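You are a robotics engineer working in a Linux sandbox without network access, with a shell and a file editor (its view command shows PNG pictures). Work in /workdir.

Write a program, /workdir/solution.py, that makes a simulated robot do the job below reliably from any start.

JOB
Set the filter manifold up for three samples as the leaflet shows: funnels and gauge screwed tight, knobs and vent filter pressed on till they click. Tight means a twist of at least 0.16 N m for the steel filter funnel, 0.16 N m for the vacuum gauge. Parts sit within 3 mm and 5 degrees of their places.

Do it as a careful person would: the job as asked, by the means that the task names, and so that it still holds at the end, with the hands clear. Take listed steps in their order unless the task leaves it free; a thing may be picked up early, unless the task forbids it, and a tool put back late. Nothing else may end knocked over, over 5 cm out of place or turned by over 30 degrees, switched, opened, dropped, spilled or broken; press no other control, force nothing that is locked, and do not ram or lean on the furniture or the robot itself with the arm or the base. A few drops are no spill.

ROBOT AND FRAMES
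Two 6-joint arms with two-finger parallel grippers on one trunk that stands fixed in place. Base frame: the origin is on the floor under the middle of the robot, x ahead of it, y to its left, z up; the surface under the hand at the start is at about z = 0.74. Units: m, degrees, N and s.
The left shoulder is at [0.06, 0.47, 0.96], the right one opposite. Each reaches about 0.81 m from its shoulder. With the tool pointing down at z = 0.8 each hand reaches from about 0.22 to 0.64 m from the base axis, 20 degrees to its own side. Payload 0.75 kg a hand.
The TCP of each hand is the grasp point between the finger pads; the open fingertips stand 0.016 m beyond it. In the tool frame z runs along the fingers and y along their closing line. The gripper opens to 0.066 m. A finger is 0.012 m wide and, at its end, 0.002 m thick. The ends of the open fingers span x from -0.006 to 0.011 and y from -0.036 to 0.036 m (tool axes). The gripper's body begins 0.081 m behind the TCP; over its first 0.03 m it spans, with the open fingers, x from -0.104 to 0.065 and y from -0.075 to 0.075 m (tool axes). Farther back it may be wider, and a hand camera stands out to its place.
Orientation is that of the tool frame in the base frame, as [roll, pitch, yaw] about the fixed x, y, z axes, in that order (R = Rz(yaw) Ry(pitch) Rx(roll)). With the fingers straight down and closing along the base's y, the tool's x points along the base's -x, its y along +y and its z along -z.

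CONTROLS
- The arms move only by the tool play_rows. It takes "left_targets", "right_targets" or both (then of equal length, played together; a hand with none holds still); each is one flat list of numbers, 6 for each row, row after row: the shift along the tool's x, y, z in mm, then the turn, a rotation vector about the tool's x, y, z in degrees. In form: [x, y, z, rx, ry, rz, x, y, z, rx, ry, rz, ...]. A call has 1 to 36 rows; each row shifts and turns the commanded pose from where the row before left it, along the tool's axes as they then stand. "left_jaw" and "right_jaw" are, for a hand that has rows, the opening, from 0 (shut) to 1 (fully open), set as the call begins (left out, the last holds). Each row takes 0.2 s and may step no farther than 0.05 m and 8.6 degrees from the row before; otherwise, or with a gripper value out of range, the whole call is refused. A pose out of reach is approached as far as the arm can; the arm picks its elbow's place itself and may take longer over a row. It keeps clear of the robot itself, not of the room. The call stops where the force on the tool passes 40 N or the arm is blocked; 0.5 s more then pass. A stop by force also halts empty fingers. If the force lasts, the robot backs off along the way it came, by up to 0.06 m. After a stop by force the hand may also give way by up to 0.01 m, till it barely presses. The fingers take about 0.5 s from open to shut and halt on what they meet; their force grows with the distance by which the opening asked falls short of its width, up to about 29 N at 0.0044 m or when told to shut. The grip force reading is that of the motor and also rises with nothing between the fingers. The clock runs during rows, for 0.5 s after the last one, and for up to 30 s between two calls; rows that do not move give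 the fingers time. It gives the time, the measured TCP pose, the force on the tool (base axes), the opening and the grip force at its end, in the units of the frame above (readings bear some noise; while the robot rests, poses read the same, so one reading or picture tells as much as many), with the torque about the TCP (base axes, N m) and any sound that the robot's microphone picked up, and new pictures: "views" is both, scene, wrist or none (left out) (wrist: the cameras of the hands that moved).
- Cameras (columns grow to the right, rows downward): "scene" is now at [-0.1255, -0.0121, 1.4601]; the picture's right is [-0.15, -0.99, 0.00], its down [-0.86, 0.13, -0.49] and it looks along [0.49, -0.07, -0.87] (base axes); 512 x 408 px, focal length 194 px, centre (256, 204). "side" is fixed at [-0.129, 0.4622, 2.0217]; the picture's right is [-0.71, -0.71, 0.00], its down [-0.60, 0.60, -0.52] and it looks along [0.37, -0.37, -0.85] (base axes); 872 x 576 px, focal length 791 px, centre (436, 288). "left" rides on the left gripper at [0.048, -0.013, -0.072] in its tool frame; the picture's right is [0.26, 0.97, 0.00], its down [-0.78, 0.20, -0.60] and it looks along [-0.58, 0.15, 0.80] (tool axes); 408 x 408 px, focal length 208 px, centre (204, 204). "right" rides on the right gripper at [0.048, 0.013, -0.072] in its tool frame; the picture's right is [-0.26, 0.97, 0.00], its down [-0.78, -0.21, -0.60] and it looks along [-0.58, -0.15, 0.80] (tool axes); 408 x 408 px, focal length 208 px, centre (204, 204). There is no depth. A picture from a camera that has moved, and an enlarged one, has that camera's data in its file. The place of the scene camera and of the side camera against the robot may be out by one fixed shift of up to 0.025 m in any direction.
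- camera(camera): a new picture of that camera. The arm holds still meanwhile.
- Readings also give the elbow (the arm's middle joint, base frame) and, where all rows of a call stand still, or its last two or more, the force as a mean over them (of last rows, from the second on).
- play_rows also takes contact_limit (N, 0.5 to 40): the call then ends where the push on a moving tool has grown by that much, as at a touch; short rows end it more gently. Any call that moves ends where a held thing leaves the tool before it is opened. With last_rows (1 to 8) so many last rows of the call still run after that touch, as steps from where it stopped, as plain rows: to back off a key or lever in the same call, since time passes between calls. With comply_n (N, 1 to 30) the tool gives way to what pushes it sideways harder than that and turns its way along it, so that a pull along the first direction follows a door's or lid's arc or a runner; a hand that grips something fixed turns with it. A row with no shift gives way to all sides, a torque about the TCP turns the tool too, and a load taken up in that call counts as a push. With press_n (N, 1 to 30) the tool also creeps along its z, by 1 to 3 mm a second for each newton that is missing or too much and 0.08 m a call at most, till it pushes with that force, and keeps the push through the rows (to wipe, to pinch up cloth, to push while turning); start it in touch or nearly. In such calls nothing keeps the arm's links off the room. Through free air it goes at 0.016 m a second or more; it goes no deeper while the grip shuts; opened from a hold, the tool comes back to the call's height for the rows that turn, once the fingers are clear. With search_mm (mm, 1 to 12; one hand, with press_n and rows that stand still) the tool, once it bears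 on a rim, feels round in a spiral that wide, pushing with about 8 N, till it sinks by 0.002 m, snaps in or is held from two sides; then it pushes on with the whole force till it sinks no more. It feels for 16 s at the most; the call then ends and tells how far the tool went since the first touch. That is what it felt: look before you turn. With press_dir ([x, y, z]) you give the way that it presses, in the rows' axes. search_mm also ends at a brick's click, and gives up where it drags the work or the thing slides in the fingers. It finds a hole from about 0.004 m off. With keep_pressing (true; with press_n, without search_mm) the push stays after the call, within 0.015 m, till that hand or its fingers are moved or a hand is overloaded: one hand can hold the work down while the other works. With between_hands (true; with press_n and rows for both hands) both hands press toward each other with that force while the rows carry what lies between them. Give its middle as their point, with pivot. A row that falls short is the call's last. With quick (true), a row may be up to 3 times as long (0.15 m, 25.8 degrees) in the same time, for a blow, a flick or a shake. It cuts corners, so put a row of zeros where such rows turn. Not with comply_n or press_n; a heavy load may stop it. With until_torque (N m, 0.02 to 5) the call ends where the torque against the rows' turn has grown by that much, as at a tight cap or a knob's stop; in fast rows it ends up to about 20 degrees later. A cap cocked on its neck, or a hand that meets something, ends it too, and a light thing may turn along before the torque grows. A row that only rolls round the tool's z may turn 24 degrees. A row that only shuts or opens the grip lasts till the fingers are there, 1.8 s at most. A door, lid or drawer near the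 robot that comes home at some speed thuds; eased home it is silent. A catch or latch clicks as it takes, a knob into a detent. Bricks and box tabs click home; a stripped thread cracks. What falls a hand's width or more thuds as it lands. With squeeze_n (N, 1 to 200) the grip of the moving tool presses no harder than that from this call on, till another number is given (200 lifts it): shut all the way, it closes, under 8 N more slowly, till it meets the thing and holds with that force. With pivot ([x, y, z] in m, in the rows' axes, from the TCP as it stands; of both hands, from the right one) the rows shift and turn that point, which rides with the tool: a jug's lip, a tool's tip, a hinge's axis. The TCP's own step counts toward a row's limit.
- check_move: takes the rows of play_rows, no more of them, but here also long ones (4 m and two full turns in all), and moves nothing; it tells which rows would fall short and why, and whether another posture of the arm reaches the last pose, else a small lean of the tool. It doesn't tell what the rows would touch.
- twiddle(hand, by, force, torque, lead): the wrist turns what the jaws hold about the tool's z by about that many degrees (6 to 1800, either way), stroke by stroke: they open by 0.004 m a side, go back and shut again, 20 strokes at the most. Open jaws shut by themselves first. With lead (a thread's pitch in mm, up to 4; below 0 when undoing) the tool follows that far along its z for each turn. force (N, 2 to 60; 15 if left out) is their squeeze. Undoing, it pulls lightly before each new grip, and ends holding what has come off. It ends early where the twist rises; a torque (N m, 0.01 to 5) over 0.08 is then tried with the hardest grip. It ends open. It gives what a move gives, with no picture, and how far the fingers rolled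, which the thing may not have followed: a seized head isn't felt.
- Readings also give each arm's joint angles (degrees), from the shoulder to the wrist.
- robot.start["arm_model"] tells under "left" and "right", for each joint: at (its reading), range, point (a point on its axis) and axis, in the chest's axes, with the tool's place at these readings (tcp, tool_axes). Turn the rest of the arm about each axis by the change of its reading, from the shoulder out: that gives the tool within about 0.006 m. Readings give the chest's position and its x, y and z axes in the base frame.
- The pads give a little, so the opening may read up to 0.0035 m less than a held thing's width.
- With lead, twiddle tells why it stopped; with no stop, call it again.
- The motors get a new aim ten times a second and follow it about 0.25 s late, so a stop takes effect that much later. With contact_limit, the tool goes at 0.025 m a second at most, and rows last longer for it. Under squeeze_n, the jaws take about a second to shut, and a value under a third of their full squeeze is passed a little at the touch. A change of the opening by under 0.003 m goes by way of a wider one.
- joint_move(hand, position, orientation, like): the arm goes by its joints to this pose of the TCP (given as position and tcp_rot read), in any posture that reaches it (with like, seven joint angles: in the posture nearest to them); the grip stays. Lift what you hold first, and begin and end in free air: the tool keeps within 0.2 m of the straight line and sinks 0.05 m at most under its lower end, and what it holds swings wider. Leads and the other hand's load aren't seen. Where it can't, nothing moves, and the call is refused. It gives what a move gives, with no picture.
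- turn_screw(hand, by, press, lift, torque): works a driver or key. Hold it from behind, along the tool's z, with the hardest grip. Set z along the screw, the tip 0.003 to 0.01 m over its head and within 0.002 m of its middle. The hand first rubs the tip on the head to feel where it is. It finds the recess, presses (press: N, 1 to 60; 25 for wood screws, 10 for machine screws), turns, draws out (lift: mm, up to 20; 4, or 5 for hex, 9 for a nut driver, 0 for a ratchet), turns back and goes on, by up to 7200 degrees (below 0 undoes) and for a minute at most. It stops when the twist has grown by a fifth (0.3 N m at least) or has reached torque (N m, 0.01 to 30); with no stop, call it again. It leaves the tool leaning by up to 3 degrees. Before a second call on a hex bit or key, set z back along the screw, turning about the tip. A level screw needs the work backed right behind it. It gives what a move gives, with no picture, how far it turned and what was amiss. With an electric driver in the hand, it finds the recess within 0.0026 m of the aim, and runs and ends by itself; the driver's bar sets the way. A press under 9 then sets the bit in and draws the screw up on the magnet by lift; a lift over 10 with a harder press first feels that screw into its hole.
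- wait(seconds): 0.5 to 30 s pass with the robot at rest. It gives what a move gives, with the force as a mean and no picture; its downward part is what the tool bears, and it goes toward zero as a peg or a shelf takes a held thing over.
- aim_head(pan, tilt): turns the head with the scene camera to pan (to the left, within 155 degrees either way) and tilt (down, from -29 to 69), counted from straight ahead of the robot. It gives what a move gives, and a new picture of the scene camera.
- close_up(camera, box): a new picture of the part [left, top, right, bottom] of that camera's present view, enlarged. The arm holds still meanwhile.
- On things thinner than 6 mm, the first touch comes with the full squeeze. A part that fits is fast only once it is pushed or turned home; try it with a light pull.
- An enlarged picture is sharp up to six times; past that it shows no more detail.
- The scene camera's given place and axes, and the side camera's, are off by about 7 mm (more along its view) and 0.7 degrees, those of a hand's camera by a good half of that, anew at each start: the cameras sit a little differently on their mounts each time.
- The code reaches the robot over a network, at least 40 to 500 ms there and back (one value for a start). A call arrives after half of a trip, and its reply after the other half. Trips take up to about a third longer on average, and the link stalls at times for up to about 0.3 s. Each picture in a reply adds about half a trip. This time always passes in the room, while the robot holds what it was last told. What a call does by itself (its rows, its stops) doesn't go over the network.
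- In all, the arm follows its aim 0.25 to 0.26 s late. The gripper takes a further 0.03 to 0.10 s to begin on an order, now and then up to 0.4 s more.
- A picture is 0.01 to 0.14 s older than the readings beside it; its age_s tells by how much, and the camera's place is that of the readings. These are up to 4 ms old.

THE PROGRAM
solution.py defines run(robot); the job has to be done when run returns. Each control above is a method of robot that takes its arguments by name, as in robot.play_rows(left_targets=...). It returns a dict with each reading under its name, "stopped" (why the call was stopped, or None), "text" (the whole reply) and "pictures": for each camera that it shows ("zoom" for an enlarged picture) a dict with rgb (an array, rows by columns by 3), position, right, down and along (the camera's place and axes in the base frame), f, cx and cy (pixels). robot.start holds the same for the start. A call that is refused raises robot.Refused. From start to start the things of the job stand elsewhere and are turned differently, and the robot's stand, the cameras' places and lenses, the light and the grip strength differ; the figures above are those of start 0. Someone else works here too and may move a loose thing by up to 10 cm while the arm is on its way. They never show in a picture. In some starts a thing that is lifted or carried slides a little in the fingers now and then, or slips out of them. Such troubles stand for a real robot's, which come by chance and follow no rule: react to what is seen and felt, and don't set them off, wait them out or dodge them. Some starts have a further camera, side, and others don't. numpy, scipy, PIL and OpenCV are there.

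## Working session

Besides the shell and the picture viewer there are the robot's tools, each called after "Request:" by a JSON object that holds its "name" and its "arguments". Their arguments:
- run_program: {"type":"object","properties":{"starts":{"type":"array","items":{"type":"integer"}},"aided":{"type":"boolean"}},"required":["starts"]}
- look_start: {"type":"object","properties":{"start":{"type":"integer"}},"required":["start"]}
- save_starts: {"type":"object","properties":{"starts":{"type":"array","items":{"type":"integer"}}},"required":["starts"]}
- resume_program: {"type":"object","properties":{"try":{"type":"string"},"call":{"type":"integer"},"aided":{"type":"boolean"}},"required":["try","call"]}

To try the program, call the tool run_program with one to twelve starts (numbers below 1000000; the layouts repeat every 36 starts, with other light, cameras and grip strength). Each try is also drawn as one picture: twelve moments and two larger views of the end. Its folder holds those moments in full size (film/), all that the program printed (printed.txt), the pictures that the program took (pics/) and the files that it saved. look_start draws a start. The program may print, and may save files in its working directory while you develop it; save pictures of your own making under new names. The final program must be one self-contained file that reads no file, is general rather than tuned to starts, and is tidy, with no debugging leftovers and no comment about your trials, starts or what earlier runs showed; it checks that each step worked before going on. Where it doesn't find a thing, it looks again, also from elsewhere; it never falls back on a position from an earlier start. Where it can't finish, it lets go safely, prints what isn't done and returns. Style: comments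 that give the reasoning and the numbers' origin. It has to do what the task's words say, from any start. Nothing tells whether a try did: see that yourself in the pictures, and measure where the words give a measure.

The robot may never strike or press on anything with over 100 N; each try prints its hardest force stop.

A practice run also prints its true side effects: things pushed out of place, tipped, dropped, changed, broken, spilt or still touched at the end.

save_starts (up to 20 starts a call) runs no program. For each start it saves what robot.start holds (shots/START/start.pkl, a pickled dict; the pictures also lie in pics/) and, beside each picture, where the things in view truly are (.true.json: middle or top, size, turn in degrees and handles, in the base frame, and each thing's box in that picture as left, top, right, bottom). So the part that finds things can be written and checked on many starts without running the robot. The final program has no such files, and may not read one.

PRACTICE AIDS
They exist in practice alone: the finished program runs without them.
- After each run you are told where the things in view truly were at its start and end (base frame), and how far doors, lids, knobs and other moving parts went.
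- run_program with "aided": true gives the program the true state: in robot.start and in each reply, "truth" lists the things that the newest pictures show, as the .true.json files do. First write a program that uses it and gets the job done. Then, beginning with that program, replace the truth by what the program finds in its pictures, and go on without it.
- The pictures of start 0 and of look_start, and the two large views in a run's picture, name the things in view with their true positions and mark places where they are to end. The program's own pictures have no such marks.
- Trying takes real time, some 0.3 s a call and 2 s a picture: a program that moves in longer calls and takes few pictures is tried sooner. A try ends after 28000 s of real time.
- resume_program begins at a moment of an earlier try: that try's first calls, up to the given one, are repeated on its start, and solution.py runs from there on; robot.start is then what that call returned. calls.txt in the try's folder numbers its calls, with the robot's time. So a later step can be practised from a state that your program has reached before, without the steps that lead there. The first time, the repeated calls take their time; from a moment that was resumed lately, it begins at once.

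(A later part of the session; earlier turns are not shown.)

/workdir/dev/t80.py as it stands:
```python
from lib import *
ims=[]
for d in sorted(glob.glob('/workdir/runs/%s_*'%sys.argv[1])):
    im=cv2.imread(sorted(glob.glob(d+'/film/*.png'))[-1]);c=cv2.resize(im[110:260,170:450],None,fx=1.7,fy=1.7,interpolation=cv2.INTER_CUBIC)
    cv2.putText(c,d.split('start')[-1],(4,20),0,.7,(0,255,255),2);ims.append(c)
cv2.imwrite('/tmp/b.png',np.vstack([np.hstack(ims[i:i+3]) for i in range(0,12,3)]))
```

Request:
{"name": "run_program", "arguments": {"starts": [2049,2050,2051,2052,2053,2054,2055,2056,2057,2058,2059,2060]}}

```text
start 2049: the program ran to its end; ended at 1459 s after 593 calls; force stops 0; side effects: none; picture: runs/046_start2049/film.png
truly, at the start (base frame, m): steel filter support middle [0.535, 0.192, 0.746], turned -19.0 degrees; green membrane holder middle [0.332, 0.119, 0.745], turned 141.0 degrees; red seal ring middle [0.369, -0.558, 0.745], turned 85.0 degrees; funnel lid middle [0.468, -0.555, 0.753], turned 107.0 degrees; steel filter support middle [0.565, -0.007, 0.746], turned 19.0 degrees; green membrane holder middle [0.448, 0.079, 0.745], turned 35.0 degrees; red seal ring middle [0.555, -0.684, 0.745], turned -101.0 degrees; funnel lid middle [0.416, -0.744, 0.753], turned 41.0 degrees; steel filter support middle [0.318, 0.276, 0.746], turned -60.0 degrees; green membrane holder middle [0.273, -0.005, 0.745], turned 136.0 degrees; red seal ring middle [0.27, -0.702, 0.745], turned 149.0 degrees; funnel lid middle [0.272, -0.554, 0.753], turned -171.0 degrees; steel filter funnel middle [0.647, 0.249, 0.786], turned -106.0 degrees; yellow valve knob middle [0.596, -0.466, 0.749], turned 115.0 degrees; steel filter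 funnel middle [0.442, 0.331, 0.786], turned -116.0 degrees; yellow valve knob middle [0.425, -0.66, 0.749], turned -104.0 degrees
truly, at the end (base frame, m): green membrane holder middle [0.434, -0.2, 0.821], turned 107.0 degrees; red seal ring middle [0.435, -0.105, 0.828], turned 166.0 degrees; funnel lid middle [0.436, -0.105, 0.897], turned 122.0 degrees; steel filter support middle [0.435, -0.295, 0.813], turned -116.0 degrees; green membrane holder middle [0.435, -0.294, 0.821], turned -55.0 degrees; red seal ring middle [0.435, -0.295, 0.828], turned 4.0 degrees; funnel lid middle [0.435, -0.2, 0.897], turned 86.0 degrees; steel filter support middle [0.434, -0.2, 0.813], turned -57.0 degrees; green membrane holder middle [0.435, -0.105, 0.821], turned -165.0 degrees; red seal ring middle [0.434, -0.2, 0.828], turned -165.0 degrees; funnel lid middle [0.435, -0.295, 0.897], turned -171.0 degrees; steel filter funnel middle [0.435, -0.2, 0.844], turned -164.0 degrees; yellow valve knob middle [0.379, -0.295, 0.789], turned -155.0 degrees; steel filter funnel middle [0.435, -0.105, 0.844], turned 138.0 degrees; yellow valve knob middle [0.379, -0.2, 0.789], turned -44.0 degrees; steel filter funnel middle [0.435, -0.295, 0.844], turned 168.0 degrees
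Setback: the filter support is not where it was.
Setback: the left hand was stopped: stopped in row 9 (left hand): the held thing left the tool; the commanded pose is now the measured one.
The manifold is set up for three samples.

start 2050: the program ran to its end; ended at 1259 s after 541 calls; force stops 0; side effects: none; picture: runs/046_start2050/film.png
truly, at the start (base frame, m): steel filter support middle [0.551, 0.106, 0.746], turned 114.0 degrees; green membrane holder middle [0.433, 0.037, 0.745], turned 89.0 degrees; red seal ring middle [0.459, -0.561, 0.745], turned 173.0 degrees; funnel lid middle [0.607, -0.324, 0.753], turned 172.0 degrees; steel filter support middle [0.465, 0.231, 0.746], turned -91.0 degrees; green membrane holder middle [0.36, -0.277, 0.745], turned -1.0 degrees; red seal ring middle [0.591, -0.58, 0.745], turned -111.0 degrees; funnel lid middle [0.357, -0.378, 0.753], turned 109.0 degrees; steel filter support middle [0.343, 0.265, 0.746], turned 13.0 degrees; green membrane holder middle [0.611, 0.004, 0.745], turned 167.0 degrees; red seal ring middle [0.399, -0.704, 0.745], turned -17.0 degrees; funnel lid middle [0.413, -0.816, 0.753], turned 129.0 degrees; steel filter funnel middle [0.608, -0.164, 0.786], turned 144.0 degrees; yellow valve knob middle [0.402, -0.635, 0.749], turned -139.0 degrees; steel filter funnel middle [0.458, 0.152, 0.786], turned 171.0 degrees; yellow valve knob middle [0.298, -0.21, 0.749], turned 133.0 degrees
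truly, at the end (base frame, m): steel filter support middle [0.485, -0.345, 0.813], turned 24.0 degrees; green membrane holder middle [0.486, -0.25, 0.821], turned 14.0 degrees; red seal ring middle [0.485, -0.155, 0.828], turned -111.0 degrees; funnel lid middle [0.485, -0.345, 0.897], turned 37.0 degrees; steel filter support middle [0.486, -0.25, 0.813], turned -121.0 degrees; green membrane holder middle [0.485, -0.155, 0.821], turned 60.0 degrees; red seal ring middle [0.486, -0.345, 0.828], turned -6.0 degrees; funnel lid middle [0.485, -0.25, 0.897], turned 50.0 degrees; steel filter support middle [0.485, -0.155, 0.813], turned -152.0 degrees; green membrane holder middle [0.486, -0.345, 0.821], turned 63.0 degrees; red seal ring middle [0.485, -0.25, 0.828], turned 14.0 degrees; funnel lid middle [0.485, -0.155, 0.897], turned 174.0 degrees; steel filter funnel middle [0.485, -0.25, 0.844], turned 160.0 degrees; yellow valve knob middle [0.429, -0.345, 0.789], turned -63.0 degrees; steel filter funnel middle [0.485, -0.155, 0.844], turned 81.0 degrees; yellow valve knob middle [0.429, -0.155, 0.789], turned -92.0 degrees
The manifold is set up for three samples.

start 2051: the program ran to its end; ended at 1461 s after 547 calls; force stops 0; side effects: none; picture: runs/046_start2051/film.png
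truly, at the start (base frame, m): steel filter support middle [0.31, -0.003, 0.746], turned -104.0 degrees; green membrane holder middle [0.498, 0.099, 0.745], turned 39.0 degrees; red seal ring middle [0.336, -0.468, 0.745], turned 173.0 degrees; funnel lid middle [0.569, -0.326, 0.753], turned -177.0 degrees; steel filter support middle [0.344, 0.092, 0.746], turned 126.0 degrees; green membrane holder middle [0.566, -0.094, 0.745], turned 23.0 degrees; red seal ring middle [0.319, -0.25, 0.745], turned -106.0 degrees; funnel lid middle [0.456, -0.652, 0.753], turned 73.0 degrees; steel filter support middle [0.523, 0.29, 0.746], turned 88.0 degrees; green membrane holder middle [0.354, 0.172, 0.745], turned -103.0 degrees; red seal ring middle [0.642, -0.491, 0.745], turned 72.0 degrees; funnel lid middle [0.359, -0.715, 0.753], turned -140.0 degrees; steel filter funnel middle [0.286, -0.117, 0.786], turned -50.0 degrees; yellow valve knob middle [0.61, -0.646, 0.749], turned -179.0 degrees; steel filter funnel middle [0.65, 0.125, 0.786], turned -38.0 degrees; yellow valve knob middle [0.532, -0.492, 0.749], turned -7.0 degrees
truly, at the end (base frame, m): green membrane holder middle [0.435, -0.199, 0.821], turned 25.0 degrees; red seal ring middle [0.435, -0.104, 0.828], turned -141.0 degrees; funnel lid middle [0.435, -0.294, 0.897], turned 124.0 degrees; steel filter support middle [0.435, -0.2, 0.813], turned 67.0 degrees; green membrane holder middle [0.435, -0.105, 0.821], turned 39.0 degrees; red seal ring middle [0.435, -0.2, 0.828], turned -105.0 degrees; funnel lid middle [0.435, -0.105, 0.897], turned 104.0 degrees; steel filter support middle [0.435, -0.295, 0.813], turned 118.0 degrees; green membrane holder middle [0.435, -0.295, 0.821], turned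 -27.0 degrees; red seal ring middle [0.435, -0.295, 0.828], turned -93.0 degrees; funnel lid middle [0.434, -0.2, 0.897], turned -95.0 degrees; steel filter funnel middle [0.435, -0.105, 0.844], turned -109.0 degrees; yellow valve knob middle [0.379, -0.105, 0.789], turned 46.0 degrees; steel filter funnel middle [0.435, -0.295, 0.844], turned -52.0 degrees; yellow valve knob middle [0.379, -0.2, 0.789], turned 10.0 degrees; steel filter funnel middle [0.435, -0.2, 0.844], turned -66.0 degrees
Setback: the valve knob is not where it was.
The manifold is set up for three samples.

start 2052: the program ran to its end; ended at 1570 s after 585 calls; force stops 0; side effects: none; picture: runs/046_start2052/film.png
truly, at the start (base frame, m): steel filter support middle [0.275, 0.211, 0.746], turned -34.0 degrees; green membrane holder middle [0.662, 0.196, 0.745], turned -72.0 degrees; red seal ring middle [0.367, -0.732, 0.745], turned 32.0 degrees; funnel lid middle [0.606, -0.483, 0.753], turned 47.0 degrees; steel filter support middle [0.481, 0.146, 0.746], turned 177.0 degrees; green membrane holder middle [0.4, 0.076, 0.745], turned 55.0 degrees; red seal ring middle [0.495, -0.544, 0.745], turned -91.0 degrees; funnel lid middle [0.405, -0.518, 0.753], turned -106.0 degrees; steel filter support middle [0.307, 0.084, 0.746], turned 161.0 degrees; green membrane holder middle [0.395, 0.323, 0.745], turned -69.0 degrees; red seal ring middle [0.31, -0.456, 0.745], turned -10.0 degrees; funnel lid middle [0.589, -0.621, 0.753], turned 6.0 degrees; steel filter funnel middle [0.572, 0.067, 0.786], turned -180.0 degrees; yellow valve knob middle [0.461, -0.697, 0.749], turned 86.0 degrees; steel filter funnel middle [0.57, -0.108, 0.786], turned -124.0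 degrees; yellow valve knob middle [0.332, -0.374, 0.749], turned -93.0 degrees
truly, at the end (base frame, m): steel filter support middle [0.435, -0.2, 0.813], turned -108.0 degrees; green membrane holder middle [0.436, -0.295, 0.821], turned -102.0 degrees; red seal ring middle [0.436, -0.104, 0.828], turned 136.0 degrees; funnel lid middle [0.435, -0.104, 0.897], turned 47.0 degrees; steel filter support middle [0.435, -0.295, 0.813], turned -123.0 degrees; green membrane holder middle [0.436, -0.2, 0.821], turned -94.0 degrees; red seal ring middle [0.436, -0.295, 0.828], turned 14.0 degrees; funnel lid middle [0.435, -0.294, 0.897], turned -110.0 degrees; steel filter support middle [0.435, -0.105, 0.813], turned 147.0 degrees; green membrane holder middle [0.436, -0.104, 0.821], turned -54.0 degrees; red seal ring middle [0.435, -0.2, 0.828], turned -11.0 degrees; funnel lid middle [0.435, -0.2, 0.897], turned 21.0 degrees; steel filter funnel middle [0.435, -0.295, 0.844], turned -180.0 degrees; yellow valve knob middle [0.379, -0.105, 0.789], turned 116.0 degrees; steel filter funnel middle [0.435, -0.105, 0.844], turned 178.0 degrees; yellow valve knob middle [0.379, -0.295, 0.789], turned -63.0 degrees
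Setback: the funnel lid is not where it was.
The manifold is set up for three samples.

start 2053: the program ran to its end; ended at 1358 s after 581 calls; force stops 0; side effects: none; picture: runs/046_start2053/film.png
truly, at the start (base frame, m): steel filter support middle [0.257, -0.172, 0.746], turned -3.0 degrees; green membrane holder middle [0.272, 0.288, 0.745], turned -177.0 degrees; red seal ring middle [0.359, -0.567, 0.745], turned 33.0 degrees; funnel lid middle [0.547, -0.478, 0.753], turned -71.0 degrees; steel filter support middle [0.279, 0.118, 0.746], turned 97.0 degrees; green membrane holder middle [0.272, 0.197, 0.745], turned -86.0 degrees; red seal ring middle [0.232, -0.695, 0.745], turned 12.0 degrees; funnel lid middle [0.586, -0.735, 0.753], turned 93.0 degrees; steel filter support middle [0.597, 0.085, 0.746], turned 17.0 degrees; green membrane holder middle [0.557, -0.013, 0.745], turned 148.0 degrees; red seal ring middle [0.467, -0.608, 0.745], turned 122.0 degrees; funnel lid middle [0.275, -0.522, 0.753], turned 74.0 degrees; steel filter funnel middle [0.367, 0.345, 0.786], turned -22.0 degrees; yellow valve knob middle [0.396, -0.644, 0.749], turned 43.0 degrees; steel filter funnel middle [0.289, -0.06, 0.786], turned 123.0 degrees; yellow valve knob middle [0.407, -0.459, 0.749], turned -122.0 degrees
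truly, at the end (base frame, m): steel filter support middle [0.435, -0.199, 0.813], turned -47.0 degrees; green membrane holder middle [0.436, -0.199, 0.821], turned 49.0 degrees; red seal ring middle [0.436, -0.104, 0.828], turned 108.0 degrees; funnel lid middle [0.435, -0.2, 0.897], turned 35.0 degrees; steel filter support middle [0.435, -0.105, 0.813], turned 68.0 degrees; green membrane holder middle [0.435, -0.104, 0.821], turned -146.0 degrees; red seal ring middle [0.435, -0.295, 0.828], turned 164.0 degrees; funnel lid middle [0.435, -0.295, 0.897], turned 19.0 degrees; steel filter support middle [0.435, -0.295, 0.813], turned -138.0 degrees; green membrane holder middle [0.435, -0.295, 0.821], turned -46.0 degrees; red seal ring middle [0.435, -0.199, 0.828], turned 138.0 degrees; funnel lid middle [0.435, -0.104, 0.897], turned 90.0 degrees; steel filter funnel middle [0.435, -0.295, 0.844], turned -36.0 degrees; yellow valve knob middle [0.379, -0.105, 0.789], turned -121.0 degrees; steel filter funnel middle [0.435, -0.105, 0.844], turned 63.0 degrees; yellow valve knob middle [0.379, -0.295, 0.789], turned 179.0 degrees
Setback: the right hand was stopped: stopped in row 12 (right hand): the held thing left the tool; the commanded pose is now the measured one.
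Setback: the membrane holder does not sit right.
The manifold is set up for three samples.

start 2054: the program ran to its end; ended at 1777 s after 677 calls; force stops 0; side effects: none; picture: runs/046_start2054/film.png
truly, at the start (base frame, m): steel filter support middle [0.274, 0.002, 0.746], turned -164.0 degrees; green membrane holder middle [0.562, -0.186, 0.745], turned 83.0 degrees; red seal ring middle [0.32, -0.532, 0.745], turned -37.0 degrees; funnel lid middle [0.59, -0.581, 0.753], turned 10.0 degrees; steel filter support middle [0.325, -0.125, 0.746], turned 97.0 degrees; green membrane holder middle [0.599, 0.049, 0.745], turned -32.0 degrees; red seal ring middle [0.416, -0.543, 0.745], turned -146.0 degrees; funnel lid middle [0.564, -0.366, 0.753], turned 157.0 degrees; steel filter support middle [0.323, 0.105, 0.746], turned -59.0 degrees; green membrane holder middle [0.378, 0.233, 0.745], turned 52.0 degrees; red seal ring middle [0.338, -0.742, 0.745], turned -161.0 degrees; funnel lid middle [0.34, -0.628, 0.753], turned -164.0 degrees; steel filter funnel middle [0.447, 0.054, 0.786], turned 81.0 degrees; yellow valve knob middle [0.508, -0.779, 0.749], turned 85.0 degrees; steel filter funnel middle [0.593, -0.064, 0.786], turned 141.0 degrees; yellow valve knob middle [0.318, -0.309, 0.749], turned 132.0 degrees
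truly, at the end (base frame, m): steel filter support middle [0.435, -0.155, 0.813], turned 90.0 degrees; green membrane holder middle [0.435, -0.155, 0.821], turned 23.0 degrees; red seal ring middle [0.435, -0.25, 0.828], turned 8.0 degrees; funnel lid middle [0.435, -0.25, 0.897], turned 24.0 degrees; steel filter support middle [0.435, -0.251, 0.813], turned -58.0 degrees; green membrane holder middle [0.435, -0.345, 0.821], turned -77.0 degrees; red seal ring middle [0.435, -0.345, 0.828], turned -102.0 degrees; funnel lid middle [0.435, -0.345, 0.897], turned -158.0 degrees; steel filter support middle [0.435, -0.346, 0.813], turned -59.0 degrees; green membrane holder middle [0.435, -0.251, 0.821], turned -83.0 degrees; red seal ring middle [0.435, -0.155, 0.828], turned -56.0 degrees; funnel lid middle [0.436, -0.155, 0.897], turned -119.0 degrees; steel filter funnel middle [0.435, -0.25, 0.844], turned 36.0 degrees; yellow valve knob middle [0.379, -0.155, 0.789], turned 115.0 degrees; steel filter funnel middle [0.435, -0.345, 0.844], turned 180.0 degrees; yellow valve knob middle [0.379, -0.345, 0.789], turned 27.0 degrees
Setback: the right hand was stopped: stopped in row 23 (right hand): the held thing left the tool; the commanded pose is now the measured one.
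Setback: the vacuum gauge is not where it was.
Setback: the vacuum gauge is not where it was.
Setback: the right hand was stopped: stopped in row 12 (right hand): the held thing left the tool; the commanded pose is now the measured one.
The manifold is set up for three samples.

start 2055: the program ran to its end; ended at 1321 s after 572 calls; force stops 0; side effects: none; picture: runs/046_start2055/film.png
truly, at the start (base frame, m): steel filter support middle [0.286, -0.119, 0.746], turned -68.0 degrees; green membrane holder middle [0.515, 0.178, 0.745], turned -1.0 degrees; red seal ring middle [0.291, -0.419, 0.745], turned 135.0 degrees; funnel lid middle [0.367, -0.594, 0.753], turned -17.0 degrees; steel filter support middle [0.35, 0.246, 0.746], turned 77.0 degrees; green membrane holder middle [0.312, 0.075, 0.745], turned -122.0 degrees; red seal ring middle [0.563, -0.593, 0.745], turned -139.0 degrees; funnel lid middle [0.562, -0.414, 0.753], turned 170.0 degrees; steel filter support middle [0.395, 0.056, 0.746], turned 20.0 degrees; green membrane holder middle [0.337, 0.333, 0.745], turned 71.0 degrees; red seal ring middle [0.281, -0.505, 0.745], turned 9.0 degrees; funnel lid middle [0.69, -0.496, 0.753], turned 65.0 degrees; steel filter funnel middle [0.567, -0.142, 0.786], turned -47.0 degrees; yellow valve knob middle [0.5, -0.499, 0.749], turned -128.0 degrees; steel filter funnel middle [0.567, 0.054, 0.786], turned -129.0 degrees; yellow valve knob middle [0.403, -0.758, 0.749], turned 103.0 degrees
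truly, at the end (base frame, m): steel filter support middle [0.435, -0.105, 0.813], turned -129.0 degrees; green membrane holder middle [0.436, -0.295, 0.821], turned 89.0 degrees; red seal ring middle [0.435, -0.2, 0.828], turned 90.0 degrees; funnel lid middle [0.435, -0.2, 0.897], turned 13.0 degrees; steel filter support middle [0.435, -0.199, 0.813], turned -57.0 degrees; green membrane holder middle [0.435, -0.105, 0.821], turned -121.0 degrees; red seal ring middle [0.435, -0.104, 0.828], turned -64.0 degrees; funnel lid middle [0.435, -0.105, 0.897], turned 171.0 degrees; steel filter support middle [0.436, -0.295, 0.813], turned 155.0 degrees; green membrane holder middle [0.435, -0.2, 0.821], turned -80.0 degrees; red seal ring middle [0.436, -0.294, 0.828], turned 100.0 degrees; funnel lid middle [0.435, -0.295, 0.897], turned 66.0 degrees; steel filter funnel middle [0.435, -0.105, 0.844], turned -96.0 degrees; yellow valve knob middle [0.379, -0.2, 0.789], turned -128.0 degrees; steel filter funnel middle [0.435, -0.295, 0.844], turned -115.0 degrees; yellow valve knob middle [0.379, -0.105, 0.789], turned -31.0 degrees
Setback: the right hand was stopped: stopped in row 11 (right hand): the held thing left the tool; the commanded pose is now the measured one.
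Setback: the membrane holder is not where it was.
The manifold is set up for three samples.

start 2056: the program ran to its end; ended at 1407 s after 595 calls; force stops 0; side effects: none; picture: runs/046_start2056/film.png
truly, at the start (base frame, m): steel filter support middle [0.244, 0.321, 0.746], turned -65.0 degrees; green membrane holder middle [0.32, 0.279, 0.745], turned -94.0 degrees; red seal ring middle [0.24, -0.304, 0.745], turned -42.0 degrees; funnel lid middle [0.342, -0.571, 0.753], turned -114.0 degrees; steel filter support middle [0.328, 0.049, 0.746], turned -101.0 degrees; green membrane holder middle [0.265, -0.049, 0.745], turned 88.0 degrees; red seal ring middle [0.423, -0.586, 0.745], turned -98.0 degrees; funnel lid middle [0.355, -0.679, 0.753], turned -150.0 degrees; steel filter support middle [0.346, 0.197, 0.746], turned 149.0 degrees; green membrane holder middle [0.411, 0.127, 0.745], turned -173.0 degrees; red seal ring middle [0.511, -0.589, 0.745], turned 112.0 degrees; funnel lid middle [0.278, -0.772, 0.753], turned 150.0 degrees; steel filter funnel middle [0.438, 0.313, 0.786], turned -131.0 degrees; yellow valve knob middle [0.279, -0.188, 0.749], turned -143.0 degrees; steel filter funnel middle [0.507, 0.086, 0.786], turned 40.0 degrees; yellow valve knob middle [0.535, -0.499, 0.749], turned 7.0 degrees
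truly, at the end (base frame, m): steel filter support middle [0.385, -0.345, 0.813], turned 10.0 degrees; green membrane holder middle [0.386, -0.25, 0.821], turned 131.0 degrees; red seal ring middle [0.386, -0.344, 0.828], turned -133.0 degrees; funnel lid middle [0.384, -0.155, 0.897], turned -99.0 degrees; steel filter support middle [0.385, -0.154, 0.813], turned -146.0 degrees; green membrane holder middle [0.386, -0.154, 0.821], turned 118.0 degrees; red seal ring middle [0.386, -0.154, 0.828], turned -22.0 degrees; funnel lid middle [0.385, -0.25, 0.897], turned -120.0 degrees; steel filter support middle [0.385, -0.25, 0.813], turned 28.0 degrees; green membrane holder middle [0.385, -0.344, 0.821], turned 127.0 degrees; red seal ring middle [0.385, -0.249, 0.828], turned -128.0 degrees; funnel lid middle [0.385, -0.344, 0.897], turned -150.0 degrees; steel filter funnel middle [0.385, -0.155, 0.844], turned 126.0 degrees; yellow valve knob middle [0.329, -0.155, 0.789], turned -8.0 degrees; steel filter funnel middle [0.385, -0.25, 0.844], turned 10.0 degrees; yellow valve knob middle [0.329, -0.25, 0.789], turned 112.0 degrees
The manifold is set up for three samples.

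start 2057: the program ran to its end; ended at 1417 s after 570 calls; force stops 0; side effects: none; picture: runs/046_start2057/film.png
truly, at the start (base frame, m): steel filter support middle [0.369, 0.294, 0.746], turned -14.0 degrees; green membrane holder middle [0.617, -0.062, 0.745], turned 108.0 degrees; red seal ring middle [0.606, -0.373, 0.745], turned 131.0 degrees; funnel lid middle [0.533, -0.747, 0.753], turned 97.0 degrees; steel filter support middle [0.391, 0.135, 0.746], turned 143.0 degrees; green membrane holder middle [0.34, -0.128, 0.745], turned -132.0 degrees; red seal ring middle [0.615, -0.581, 0.745], turned -164.0 degrees; funnel lid middle [0.694, -0.73, 0.753], turned 90.0 degrees; steel filter support middle [0.344, -0.034, 0.746], turned 101.0 degrees; green membrane holder middle [0.535, 0.241, 0.745], turned 52.0 degrees; red seal ring middle [0.437, -0.672, 0.745], turned 169.0 degrees; funnel lid middle [0.377, -0.536, 0.753], turned 166.0 degrees; steel filter funnel middle [0.485, 0.016, 0.786], turned 11.0 degrees; yellow valve knob middle [0.35, -0.465, 0.749], turned 164.0 degrees; steel filter funnel middle [0.693, 0.124, 0.786], turned 91.0 degrees; yellow valve knob middle [0.353, -0.662, 0.749], turned -48.0 degrees
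truly, at the end (base frame, m): steel filter support middle [0.485, -0.25, 0.813], turned -118.0 degrees; green membrane holder middle [0.484, -0.345, 0.821], turned 153.0 degrees; red seal ring middle [0.485, -0.344, 0.828], turned 131.0 degrees; funnel lid middle [0.485, -0.155, 0.897], turned 127.0 degrees; steel filter support middle [0.485, -0.345, 0.813], turned -142.0 degrees; green membrane holder middle [0.486, -0.154, 0.821], turned 167.0 degrees; red seal ring middle [0.485, -0.249, 0.828], turned -135.0 degrees; funnel lid middle [0.484, -0.345, 0.897], turned 135.0 degrees; steel filter support middle [0.485, -0.155, 0.813], turned 41.0 degrees; red seal ring middle [0.486, -0.155, 0.828], turned -103.0 degrees; funnel lid middle [0.486, -0.25, 0.897], turned -180.0 degrees; steel filter funnel middle [0.485, -0.25, 0.844], turned -19.0 degrees; yellow valve knob middle [0.429, -0.25, 0.789], turned -121.0 degrees; steel filter funnel middle [0.485, -0.345, 0.844], turned 90.0 degrees; yellow valve knob middle [0.429, -0.155, 0.789], turned 162.0 degrees; steel filter funnel middle [0.485, -0.155, 0.844], turned -166.0 degrees
The manifold is set up for three samples.

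start 2058: the program ran to its end; ended at 1460 s after 618 calls; force stops 0; side effects: none; picture: runs/046_start2058/film.png
truly, at the start (base frame, m): steel filter support middle [0.319, 0.126, 0.746], turned 180.0 degrees; green membrane holder middle [0.249, 0.234, 0.745], turned 124.0 degrees; red seal ring middle [0.293, -0.765, 0.745], turned -141.0 degrees; funnel lid middle [0.503, -0.413, 0.753], turned 106.0 degrees; steel filter support middle [0.326, 0.041, 0.746], turned -58.0 degrees; green membrane holder middle [0.518, 0.057, 0.745], turned -93.0 degrees; red seal ring middle [0.546, -0.541, 0.745], turned 175.0 degrees; funnel lid middle [0.348, -0.681, 0.753], turned 58.0 degrees; steel filter support middle [0.243, 0.126, 0.746], turned 108.0 degrees; green membrane holder middle [0.418, 0.1, 0.745], turned -118.0 degrees; red seal ring middle [0.597, -0.668, 0.745], turned -161.0 degrees; funnel lid middle [0.361, -0.546, 0.753], turned -118.0 degrees; steel filter funnel middle [0.554, -0.043, 0.786], turned -85.0 degrees; yellow valve knob middle [0.191, -0.742, 0.749], turned -70.0 degrees; steel filter funnel middle [0.254, -0.149, 0.786], turned -30.0 degrees; yellow valve knob middle [0.216, -0.569, 0.749], turned 59.0 degrees
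truly, at the end (base frame, m): steel filter support middle [0.386, -0.25, 0.813], turned -52.0 degrees; green membrane holder middle [0.385, -0.345, 0.821], turned -176.0 degrees; red seal ring middle [0.385, -0.345, 0.828], turned -1.0 degrees; funnel lid middle [0.385, -0.345, 0.897], turned 45.0 degrees; steel filter support middle [0.385, -0.154, 0.813], turned -89.0 degrees; green membrane holder middle [0.385, -0.249, 0.821], turned -168.0 degrees; red seal ring middle [0.386, -0.25, 0.828], turned -170.0 degrees; funnel lid middle [0.385, -0.249, 0.897], turned 86.0 degrees; steel filter support middle [0.385, -0.344, 0.813], turned -177.0 degrees; green membrane holder middle [0.385, -0.154, 0.821], turned -170.0 degrees; red seal ring middle [0.385, -0.154, 0.828], turned -86.0 degrees; funnel lid middle [0.385, -0.156, 0.897], turned -104.0 degrees; steel filter funnel middle [0.385, -0.345, 0.844], turned -54.0 degrees; yellow valve knob middle [0.329, -0.25, 0.789], turned -143.0 degrees; steel filter funnel middle [0.385, -0.155, 0.844], turned -91.0 degrees; yellow valve knob middle [0.329, -0.345, 0.789], turned -121.0 degrees
Setback: the valve knob is not where it was.
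Setback: the right hand was stopped: stopped in row 8 (right hand): the held thing left the tool; the commanded pose is now the measured one.
The manifold is set up for three samples.

start 2059: the program ran to its end; ended at 1357 s after 566 calls; force stops 0; side effects: none; picture: runs/046_start2059/film.png
truly, at the start (base frame, m): steel filter support middle [0.318, 0.192, 0.746], turned 14.0 degrees; green membrane holder middle [0.293, -0.156, 0.745], turned 105.0 degrees; red seal ring middle [0.318, -0.435, 0.745], turned -118.0 degrees; funnel lid middle [0.407, -0.624, 0.753], turned -112.0 degrees; steel filter support middle [0.469, 0.133, 0.746], turned 60.0 degrees; green membrane holder middle [0.565, -0.161, 0.745], turned 16.0 degrees; red seal ring middle [0.619, -0.47, 0.745], turned 114.0 degrees; funnel lid middle [0.595, -0.313, 0.753], turned -146.0 degrees; steel filter support middle [0.282, 0.061, 0.746], turned -92.0 degrees; green membrane holder middle [0.467, 0.218, 0.745], turned 38.0 degrees; red seal ring middle [0.516, -0.555, 0.745], turned 26.0 degrees; funnel lid middle [0.385, -0.723, 0.753], turned 53.0 degrees; steel filter funnel middle [0.564, 0.108, 0.786], turned 114.0 degrees; yellow valve knob middle [0.635, -0.64, 0.749], turned -48.0 degrees; steel filter funnel middle [0.556, 0.215, 0.786], turned -11.0 degrees; yellow valve knob middle [0.261, -0.553, 0.749], turned -166.0 degrees
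truly, at the end (base frame, m): steel filter support middle [0.435, -0.295, 0.813], turned 163.0 degrees; green membrane holder middle [0.435, -0.105, 0.821], turned 149.0 degrees; red seal ring middle [0.434, -0.295, 0.828], turned -28.0 degrees; funnel lid middle [0.435, -0.105, 0.897], turned -83.0 degrees; steel filter support middle [0.434, -0.2, 0.813], turned -150.0 degrees; green membrane holder middle [0.435, -0.2, 0.821], turned -104.0 degrees; red seal ring middle [0.435, -0.105, 0.828], turned 174.0 degrees; funnel lid middle [0.436, -0.295, 0.897], turned 63.0 degrees; steel filter support middle [0.435, -0.105, 0.813], turned -93.0 degrees; green membrane holder middle [0.434, -0.295, 0.821], turned -83.0 degrees; red seal ring middle [0.434, -0.2, 0.828], turned 41.0 degrees; funnel lid middle [0.435, -0.2, 0.897], turned 98.0 degrees; steel filter funnel middle [0.435, -0.295, 0.844], turned 114.0 degrees; yellow valve knob middle [0.379, -0.2, 0.789], turned -33.0 degrees; steel filter funnel middle [0.435, -0.105, 0.844], turned -97.0 degrees; yellow valve knob middle [0.379, -0.295, 0.789], turned 58.0 degrees
Setback: the valve knob is not where it was.
The manifold is set up for three samples.

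start 2060: the program ran to its end; ended at 1437 s after 624 calls; force stops 0; side effects: none; picture: runs/046_start2060/film.png
truly, at the start (base frame, m): steel filter support middle [0.484, 0.137, 0.746], turned -145.0 degrees; green membrane holder middle [0.396, 0.272, 0.745], turned 102.0 degrees; red seal ring middle [0.294, -0.432, 0.745], turned -43.0 degrees; funnel lid middle [0.499, -0.808, 0.753], turned -32.0 degrees; steel filter support middle [0.288, -0.019, 0.746], turned 7.0 degrees; green membrane holder middle [0.558, 0.063, 0.745], turned 14.0 degrees; red seal ring middle [0.506, -0.58, 0.745], turned -66.0 degrees; funnel lid middle [0.359, -0.637, 0.753], turned -77.0 degrees; steel filter support middle [0.526, 0.22, 0.746], turned 52.0 degrees; green membrane holder middle [0.255, 0.095, 0.745], turned 113.0 degrees; red seal ring middle [0.299, -0.78, 0.745], turned 152.0 degrees; funnel lid middle [0.686, -0.608, 0.753], turned 130.0 degrees; steel filter funnel middle [0.345, 0.119, 0.786], turned 177.0 degrees; yellow valve knob middle [0.279, -0.535, 0.749], turned -40.0 degrees; steel filter funnel middle [0.615, -0.066, 0.786], turned 17.0 degrees; yellow valve knob middle [0.408, -0.744, 0.749], turned -121.0 degrees
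truly, at the end (base frame, m): steel filter support middle [0.435, -0.25, 0.813], turned 141.0 degrees; green membrane holder middle [0.436, -0.155, 0.821], turned 103.0 degrees; red seal ring middle [0.434, -0.345, 0.828], turned -12.0 degrees; funnel lid middle [0.435, -0.25, 0.897], turned -2.0 degrees; steel filter support middle [0.436, -0.155, 0.813], turned 37.0 degrees; green membrane holder middle [0.435, -0.25, 0.821], turned -46.0 degrees; red seal ring middle [0.435, -0.25, 0.828], turned -50.0 degrees; funnel lid middle [0.435, -0.155, 0.897], turned -46.0 degrees; steel filter support middle [0.434, -0.345, 0.813], turned -7.0 degrees; green membrane holder middle [0.434, -0.345, 0.821], turned -24.0 degrees; red seal ring middle [0.436, -0.154, 0.828], turned -103.0 degrees; funnel lid middle [0.435, -0.345, 0.897], turned -113.0 degrees; steel filter funnel middle [0.435, -0.155, 0.844], turned 105.0 degrees; yellow valve knob middle [0.379, -0.155, 0.789], turned 156.0 degrees; steel filter funnel middle [0.435, -0.345, 0.844], turned 67.0 degrees; yellow valve knob middle [0.379, -0.25, 0.789], turned -91.0 degrees
Setback: the membrane holder is not where it was.
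Setback: the right hand was stopped: stopped in row 10 (right hand): the held thing left the tool; the commanded pose is now the measured one.
Setback: the right hand was stopped: stopped in row 30 (right hand): the held thing left the tool; the commanded pose is now the measured one.
The manifold is set up for three samples.
```

```bash
cd /workdir/dev && cmp /workdir/solution.py /tmp/final_v5.py && echo same; python t80.py 046; ls -la /tmp/b.png
```

```text
same
-rw-r--r-- 1 agent agent 1715358 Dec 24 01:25 /tmp/b.png
```

```bash
cd /workdir/dev && timeout 500 python t81.py 046 2>&1 | tail -60
```

```text
2049 kno 0.1 -0.3 1d | kno 0.2 -1.0 1d | kno 0.1 -0.6 1d | gau 0.2 +0.1 1d | ven 0.1 +0.0 1d | fun - | fun 0.1 +0.1 0d | fun 0.1 +0.0 0d
2050 kno 0.2 -0.4 1d | kno 0.1 -0.8 1d | kno 0.2 -0.4 1d | gau 0.3 +0.1 1d | ven 0.1 +0.4 1d | fun - | fun 0.2 +0.2 0d | fun 0.1 +0.0 0d
2052 kno 0.2 +0.3 1d | kno 0.1 -0.0 1d | kno 0.2 -0.0 2d | gau 0.4 +0.1 1d | ven 0.3 +0.2 2d | fun - | fun 0.2 +0.1 0d | fun 0.2 +0.1 0d
2051 kno 0.2 +0.3 1d | kno 0.1 -0.2 1d | kno 0.1 -0.3 1d | gau 0.3 +0.2 2d | ven 0.1 +0.0 1d | fun 0.3 +0.5 0d | fun 0.1 +0.0 0d | fun 0.1 +0.0 0d
2053 kno 0.2 -0.4 1d | kno 0.1 -0.6 1d | kno 0.2 -0.4 1d | gau 0.2 +0.1 1d | ven 0.2 +0.2 1d | fun 0.5 -0.5 1d | fun 0.2 +0.1 0d | fun 0.2 +0.1 0d
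2054 kno 0.3 -0.5 2d | kno 0.1 -0.5 1d | kno 0.1 -0.3 1d | gau 0.3 +0.0 1d | ven 0.2 -0.0 1d | fun 0.6 +1.8 1d | fun 0.3 +0.7 0d | fun 0.2 +0.0 0d
2056 kno 0.2 -0.4 1d | kno 0.2 -1.1 1d | kno 0.3 -0.2 1d | gau 0.3 +0.1 1d | ven 0.1 +0.0 1d | fun 0.4 +1.5 1d | fun 0.1 +0.1 0d | fun 0.1 -0.0 0d
2055 kno 0.1 -0.6 1d | kno 0.2 -1.2 1d | kno 0.2 -0.7 1d | gau 0.2 +0.1 1d | ven 0.1 +0.1 1d | fun 0.2 +0.5 0d | fun 0.3 +0.1 0d | fun 0.1 +0.0 0d
2057 kno 0.1 -0.2 1d | kno 0.5 +3.0 2d | kno 0.1 -0.2 0d | gau 0.3 +0.2 1d | ven 0.2 +0.6 1d | fun 0.9 -1.6 1d | fun 0.1 +0.1 0d | fun 0.2 -0.0 0d
2058 kno 0.2 -0.2 1d | kno 0.2 -0.4 1d | kno 0.2 -0.4 1d | gau 0.3 +0.2 1d | ven 0.1 +0.3 0d | fun 0.3 +0.4 1d | fun 0.2 +0.1 0d | fun 0.3 +0.0 0d
2059 kno 0.2 -0.2 1d | kno 0.2 -0.2 1d | kno 0.3 -0.2 2d | gau 0.3 +0.3 2d | ven 0.3 +0.3 2d | fun 0.3 +1.3 0d | fun 0.3 +0.6 0d | fun 0.2 +0.0 0d
2060 kno 0.2 -0.4 2d | kno 0.3 +1.1 0d | kno 0.4 -0.3 3d | gau 0.3 +0.1 1d | ven - | fun 0.6 -0.8 1d | fun 0.1 +0.1 0d | fun 0.1 -0.0 0d
```

View /tmp/b.png

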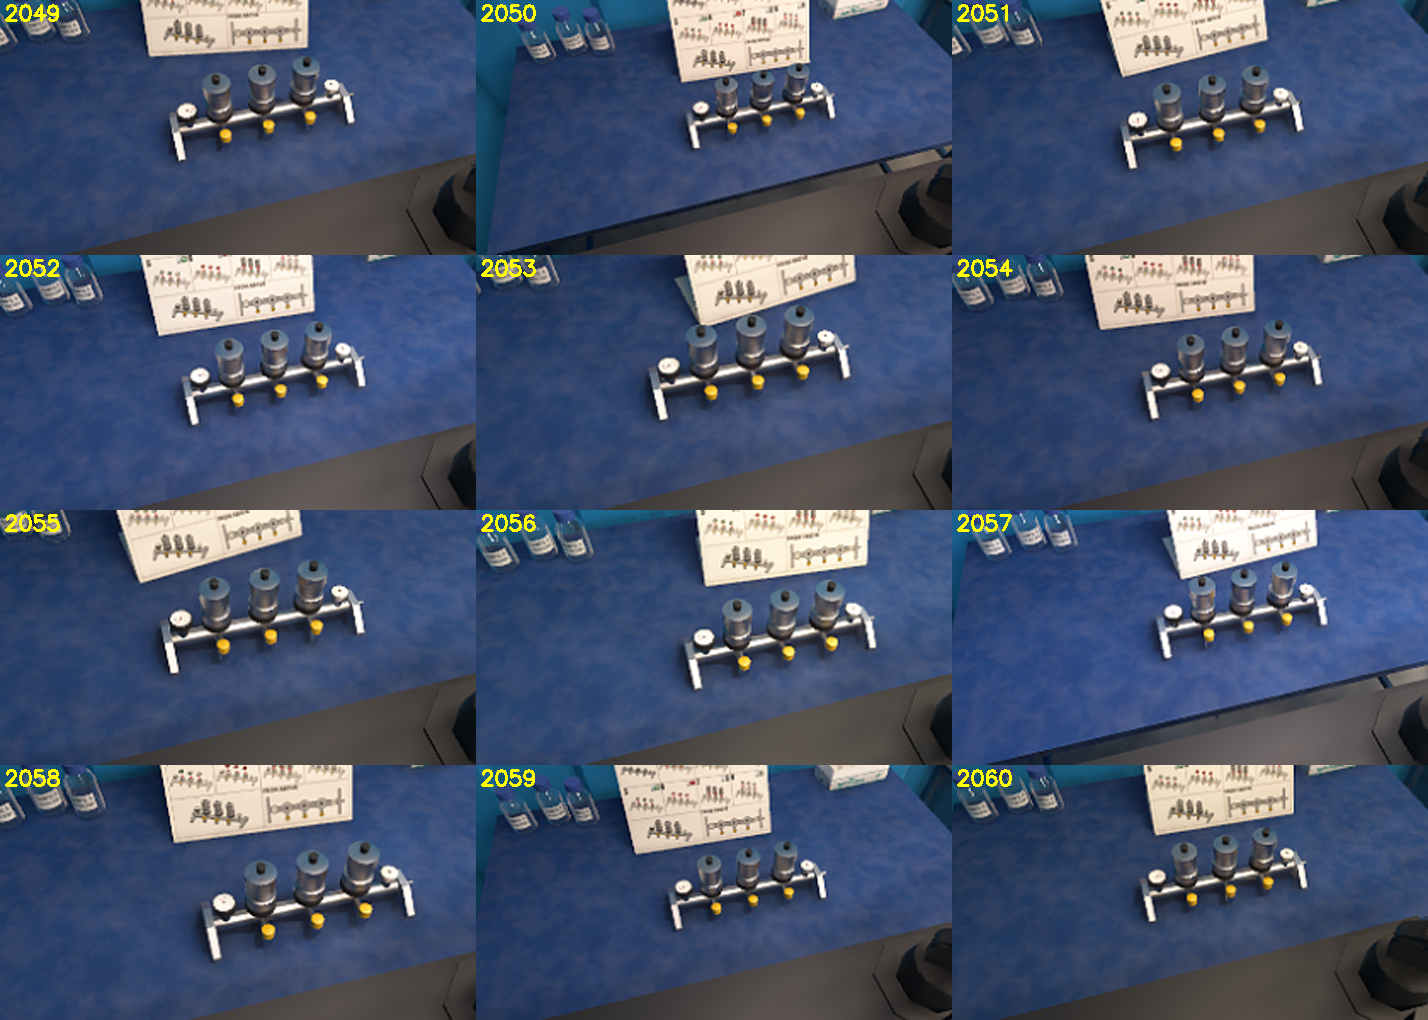

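```bash
cd /workdir/dev && cat t81.py; cat t80.py; ls /workdir; ls -d /workdir/*/*046* 2>/dev/null | head -20
```

```text
# every knob, gauge, vent and funnel, from hand pictures taken after it was let go: offset across the line of sight, and height on its axis
from lib import *
def check(d):
    fs=sorted(glob.glob(d+'/pics/*.png'),key=lambda f:int(os.path.basename(f).split('_')[0]))
    M,cam=find_manifold([View(pic(f)) for f in fs if 'zoom' in f][:6],[(MANIFOLD,HERE)],12)
    hands=[f for f in fs if f.endswith(('left.png','right.png'))][-52:]
    S=[s for s in SEATS if s.kind in(KNOB,GAUGE,VENT,FUNNEL)];R=[[] for _ in S]
    for j,f in enumerate(hands):
        v=View(pic(f));g=inv(v.told)@M;eye=inv(g)[:3,3]
        if abs(eye[0])>.1 or abs(eye[1])>.2 or eye[2]<.14: continue
        late=j>=len(hands)-14
        asm=[(MANIFOLD,HERE)]+[(s.kind.shape,s.pose) for s in S if late or s.kind is not FUNNEL]
        m=fit(v,asm,g,spread(12,3,inv(g)),[],tries=120)
        if m.share<.33 or m.count<220: continue
        for i,s in enumerate(S):
            if s.kind is FUNNEL and not late: continue
            scr=[(sh,m.T@T) for sh,T in asm if T is not s.pose];T=m.T@s.pose
            p=fit(v,[(s.kind.shape,HERE)],T,spread(2,3),scr,tries=12)
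            if p.share>.5 and p.count>30:
                e=(apply(inv(T)@p.T,s.kind.middle)-s.kind.middle)*1e3;h=fit(v,[(s.kind.shape,HERE)],T,spread((.05,.05,3),.1),scr,tries=4)
                R[i].append((norm(np.cross(e,unit(inv(T)[:3,3]-s.kind.middle))),(inv(T)@h.T)[2,3]*1e3,lean(inv(T)@p.T)))
    print(d[-4:],' | '.join('%s %s'%(s.kind.name.split()[0][:3] if s.kind is VENT else s.kind.name.split()[-1][:3],'%.1f %+.1f %.0fd'%tuple(np.median(r,0)) if r else '-') for s,r in zip(S,R)),flush=True)
if __name__=='__main__':
    from multiprocessing import Pool
    Pool(2).map(check,sorted(glob.glob('/workdir/runs/%s_*'%sys.argv[1])),1)
from lib import *
ims=[]
for d in sorted(glob.glob('/workdir/runs/%s_*'%sys.argv[1])):
    im=cv2.imread(sorted(glob.glob(d+'/film/*.png'))[-1]);c=cv2.resize(im[110:260,170:450],None,fx=1.7,fy=1.7,interpolation=cv2.INTER_CUBIC)
    cv2.putText(c,d.split('start')[-1],(4,20),0,.7,(0,255,255),2);ims.append(c)
cv2.imwrite('/tmp/b.png',np.vstack([np.hstack(ims[i:i+3]) for i in range(0,12,3)]))
build.sh
d.sh
dev
p.sh
pics
res.sh
res2.sh
runs
s.sh
shots
solution.py
src
start0
v
/workdir/runs/044_start2046
/workdir/runs/046_start2049
/workdir/runs/046_start2050
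/workdir/runs/046_start2051
/workdir/runs/046_start2052
/workdir/runs/046_start2053
/workdir/runs/046_start2054
/workdir/runs/046_start2055
/workdir/runs/046_start2056
/workdir/runs/046_start2057
/workdir/runs/046_start2058
/workdir/runs/046_start2059
/workdir/runs/046_start2060
```

```bash
cd /workdir/runs/046_start2057 && ls; ls pics | wc -l; cat printed.txt | head -40; ls pics | grep -i true | head; grep -n -i "click" calls.txt | head -20; head -c 1500 calls.txt
```

```text
calls.txt
film
film.png
pics
printed.txt
solution.py
264
The manifold is set up for three samples.
1 2.0 s joint_move
2 4.9 s joint_move
3 6.2 s aim_head
4 6.5 s close_up
5 6.9 s close_up
6 7.3 s close_up
7 7.6 s close_up
8 8.0 s close_up
9 8.4 s close_up
10 44.2 s play_rows
11 44.5 s camera
12 61.6 s play_rows
13 67.9 s play_rows
14 68.1 s camera
15 84.7 s play_rows
16 85.0 s camera
17 92.2 s play_rows
18 92.4 s camera
19 95.0 s play_rows
20 95.3 s camera
21 97.3 s play_rows
22 98.8 s play_rows
23 100.2 s play_rows
24 101.8 s play_rows
25 110.8 s play_rows
26 113.2 s play_rows
27 113.4 s camera
28 116.0 s play_rows
29 116.3 s camera
30 118.5 s play_rows
31 120.5 s play_rows
32 122.5 s play_rows
33 123.4 s joint_move
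34 125.2 s play_rows
35 126.1 s joint_move
36 127.7 s play_rows
37 130.0 s play_rows
38 130.3 s camera
39 140.5 s play_rows
40 143.8 s play_rows
41 144.1 s camera
42 146.7 s play_rows
43 146.9 s camera
44 148.6 s play_rows
45 150.2 s play_rows
46 156.1 s play_rows
47 156.4 s camera
48 158.9 s play_rows
49 159.2 s camera
50 161.2 s play_rows
51 163.1 s play_rows
52 164.8 s play_rows
53 165.8 s joint_move
54 167.3 s play_rows
55 169.7 s play_rows
56 169.9 s camera
57 175.6 s play_rows
58 175.8 s camera
59 178.4 s play_rows
60 178.7 s camera
61 180.6 s play_rows
62 182.2 s play_rows
63 183.7 s play_rows
64 188.7 s play_rows
65 188.9 s camera
66 191.6 s play_rows
67 191.8 s camera
68 193.8 s play_rows
69 195.2 s play_rows
70 197.1 s play_rows
71 198.9 s play_rows
72 199.9 s joint_move
73 201.2 s play_rows
74 203.6 s play_rows
75 203.8 s camera
76 208.6 s play_rows
```

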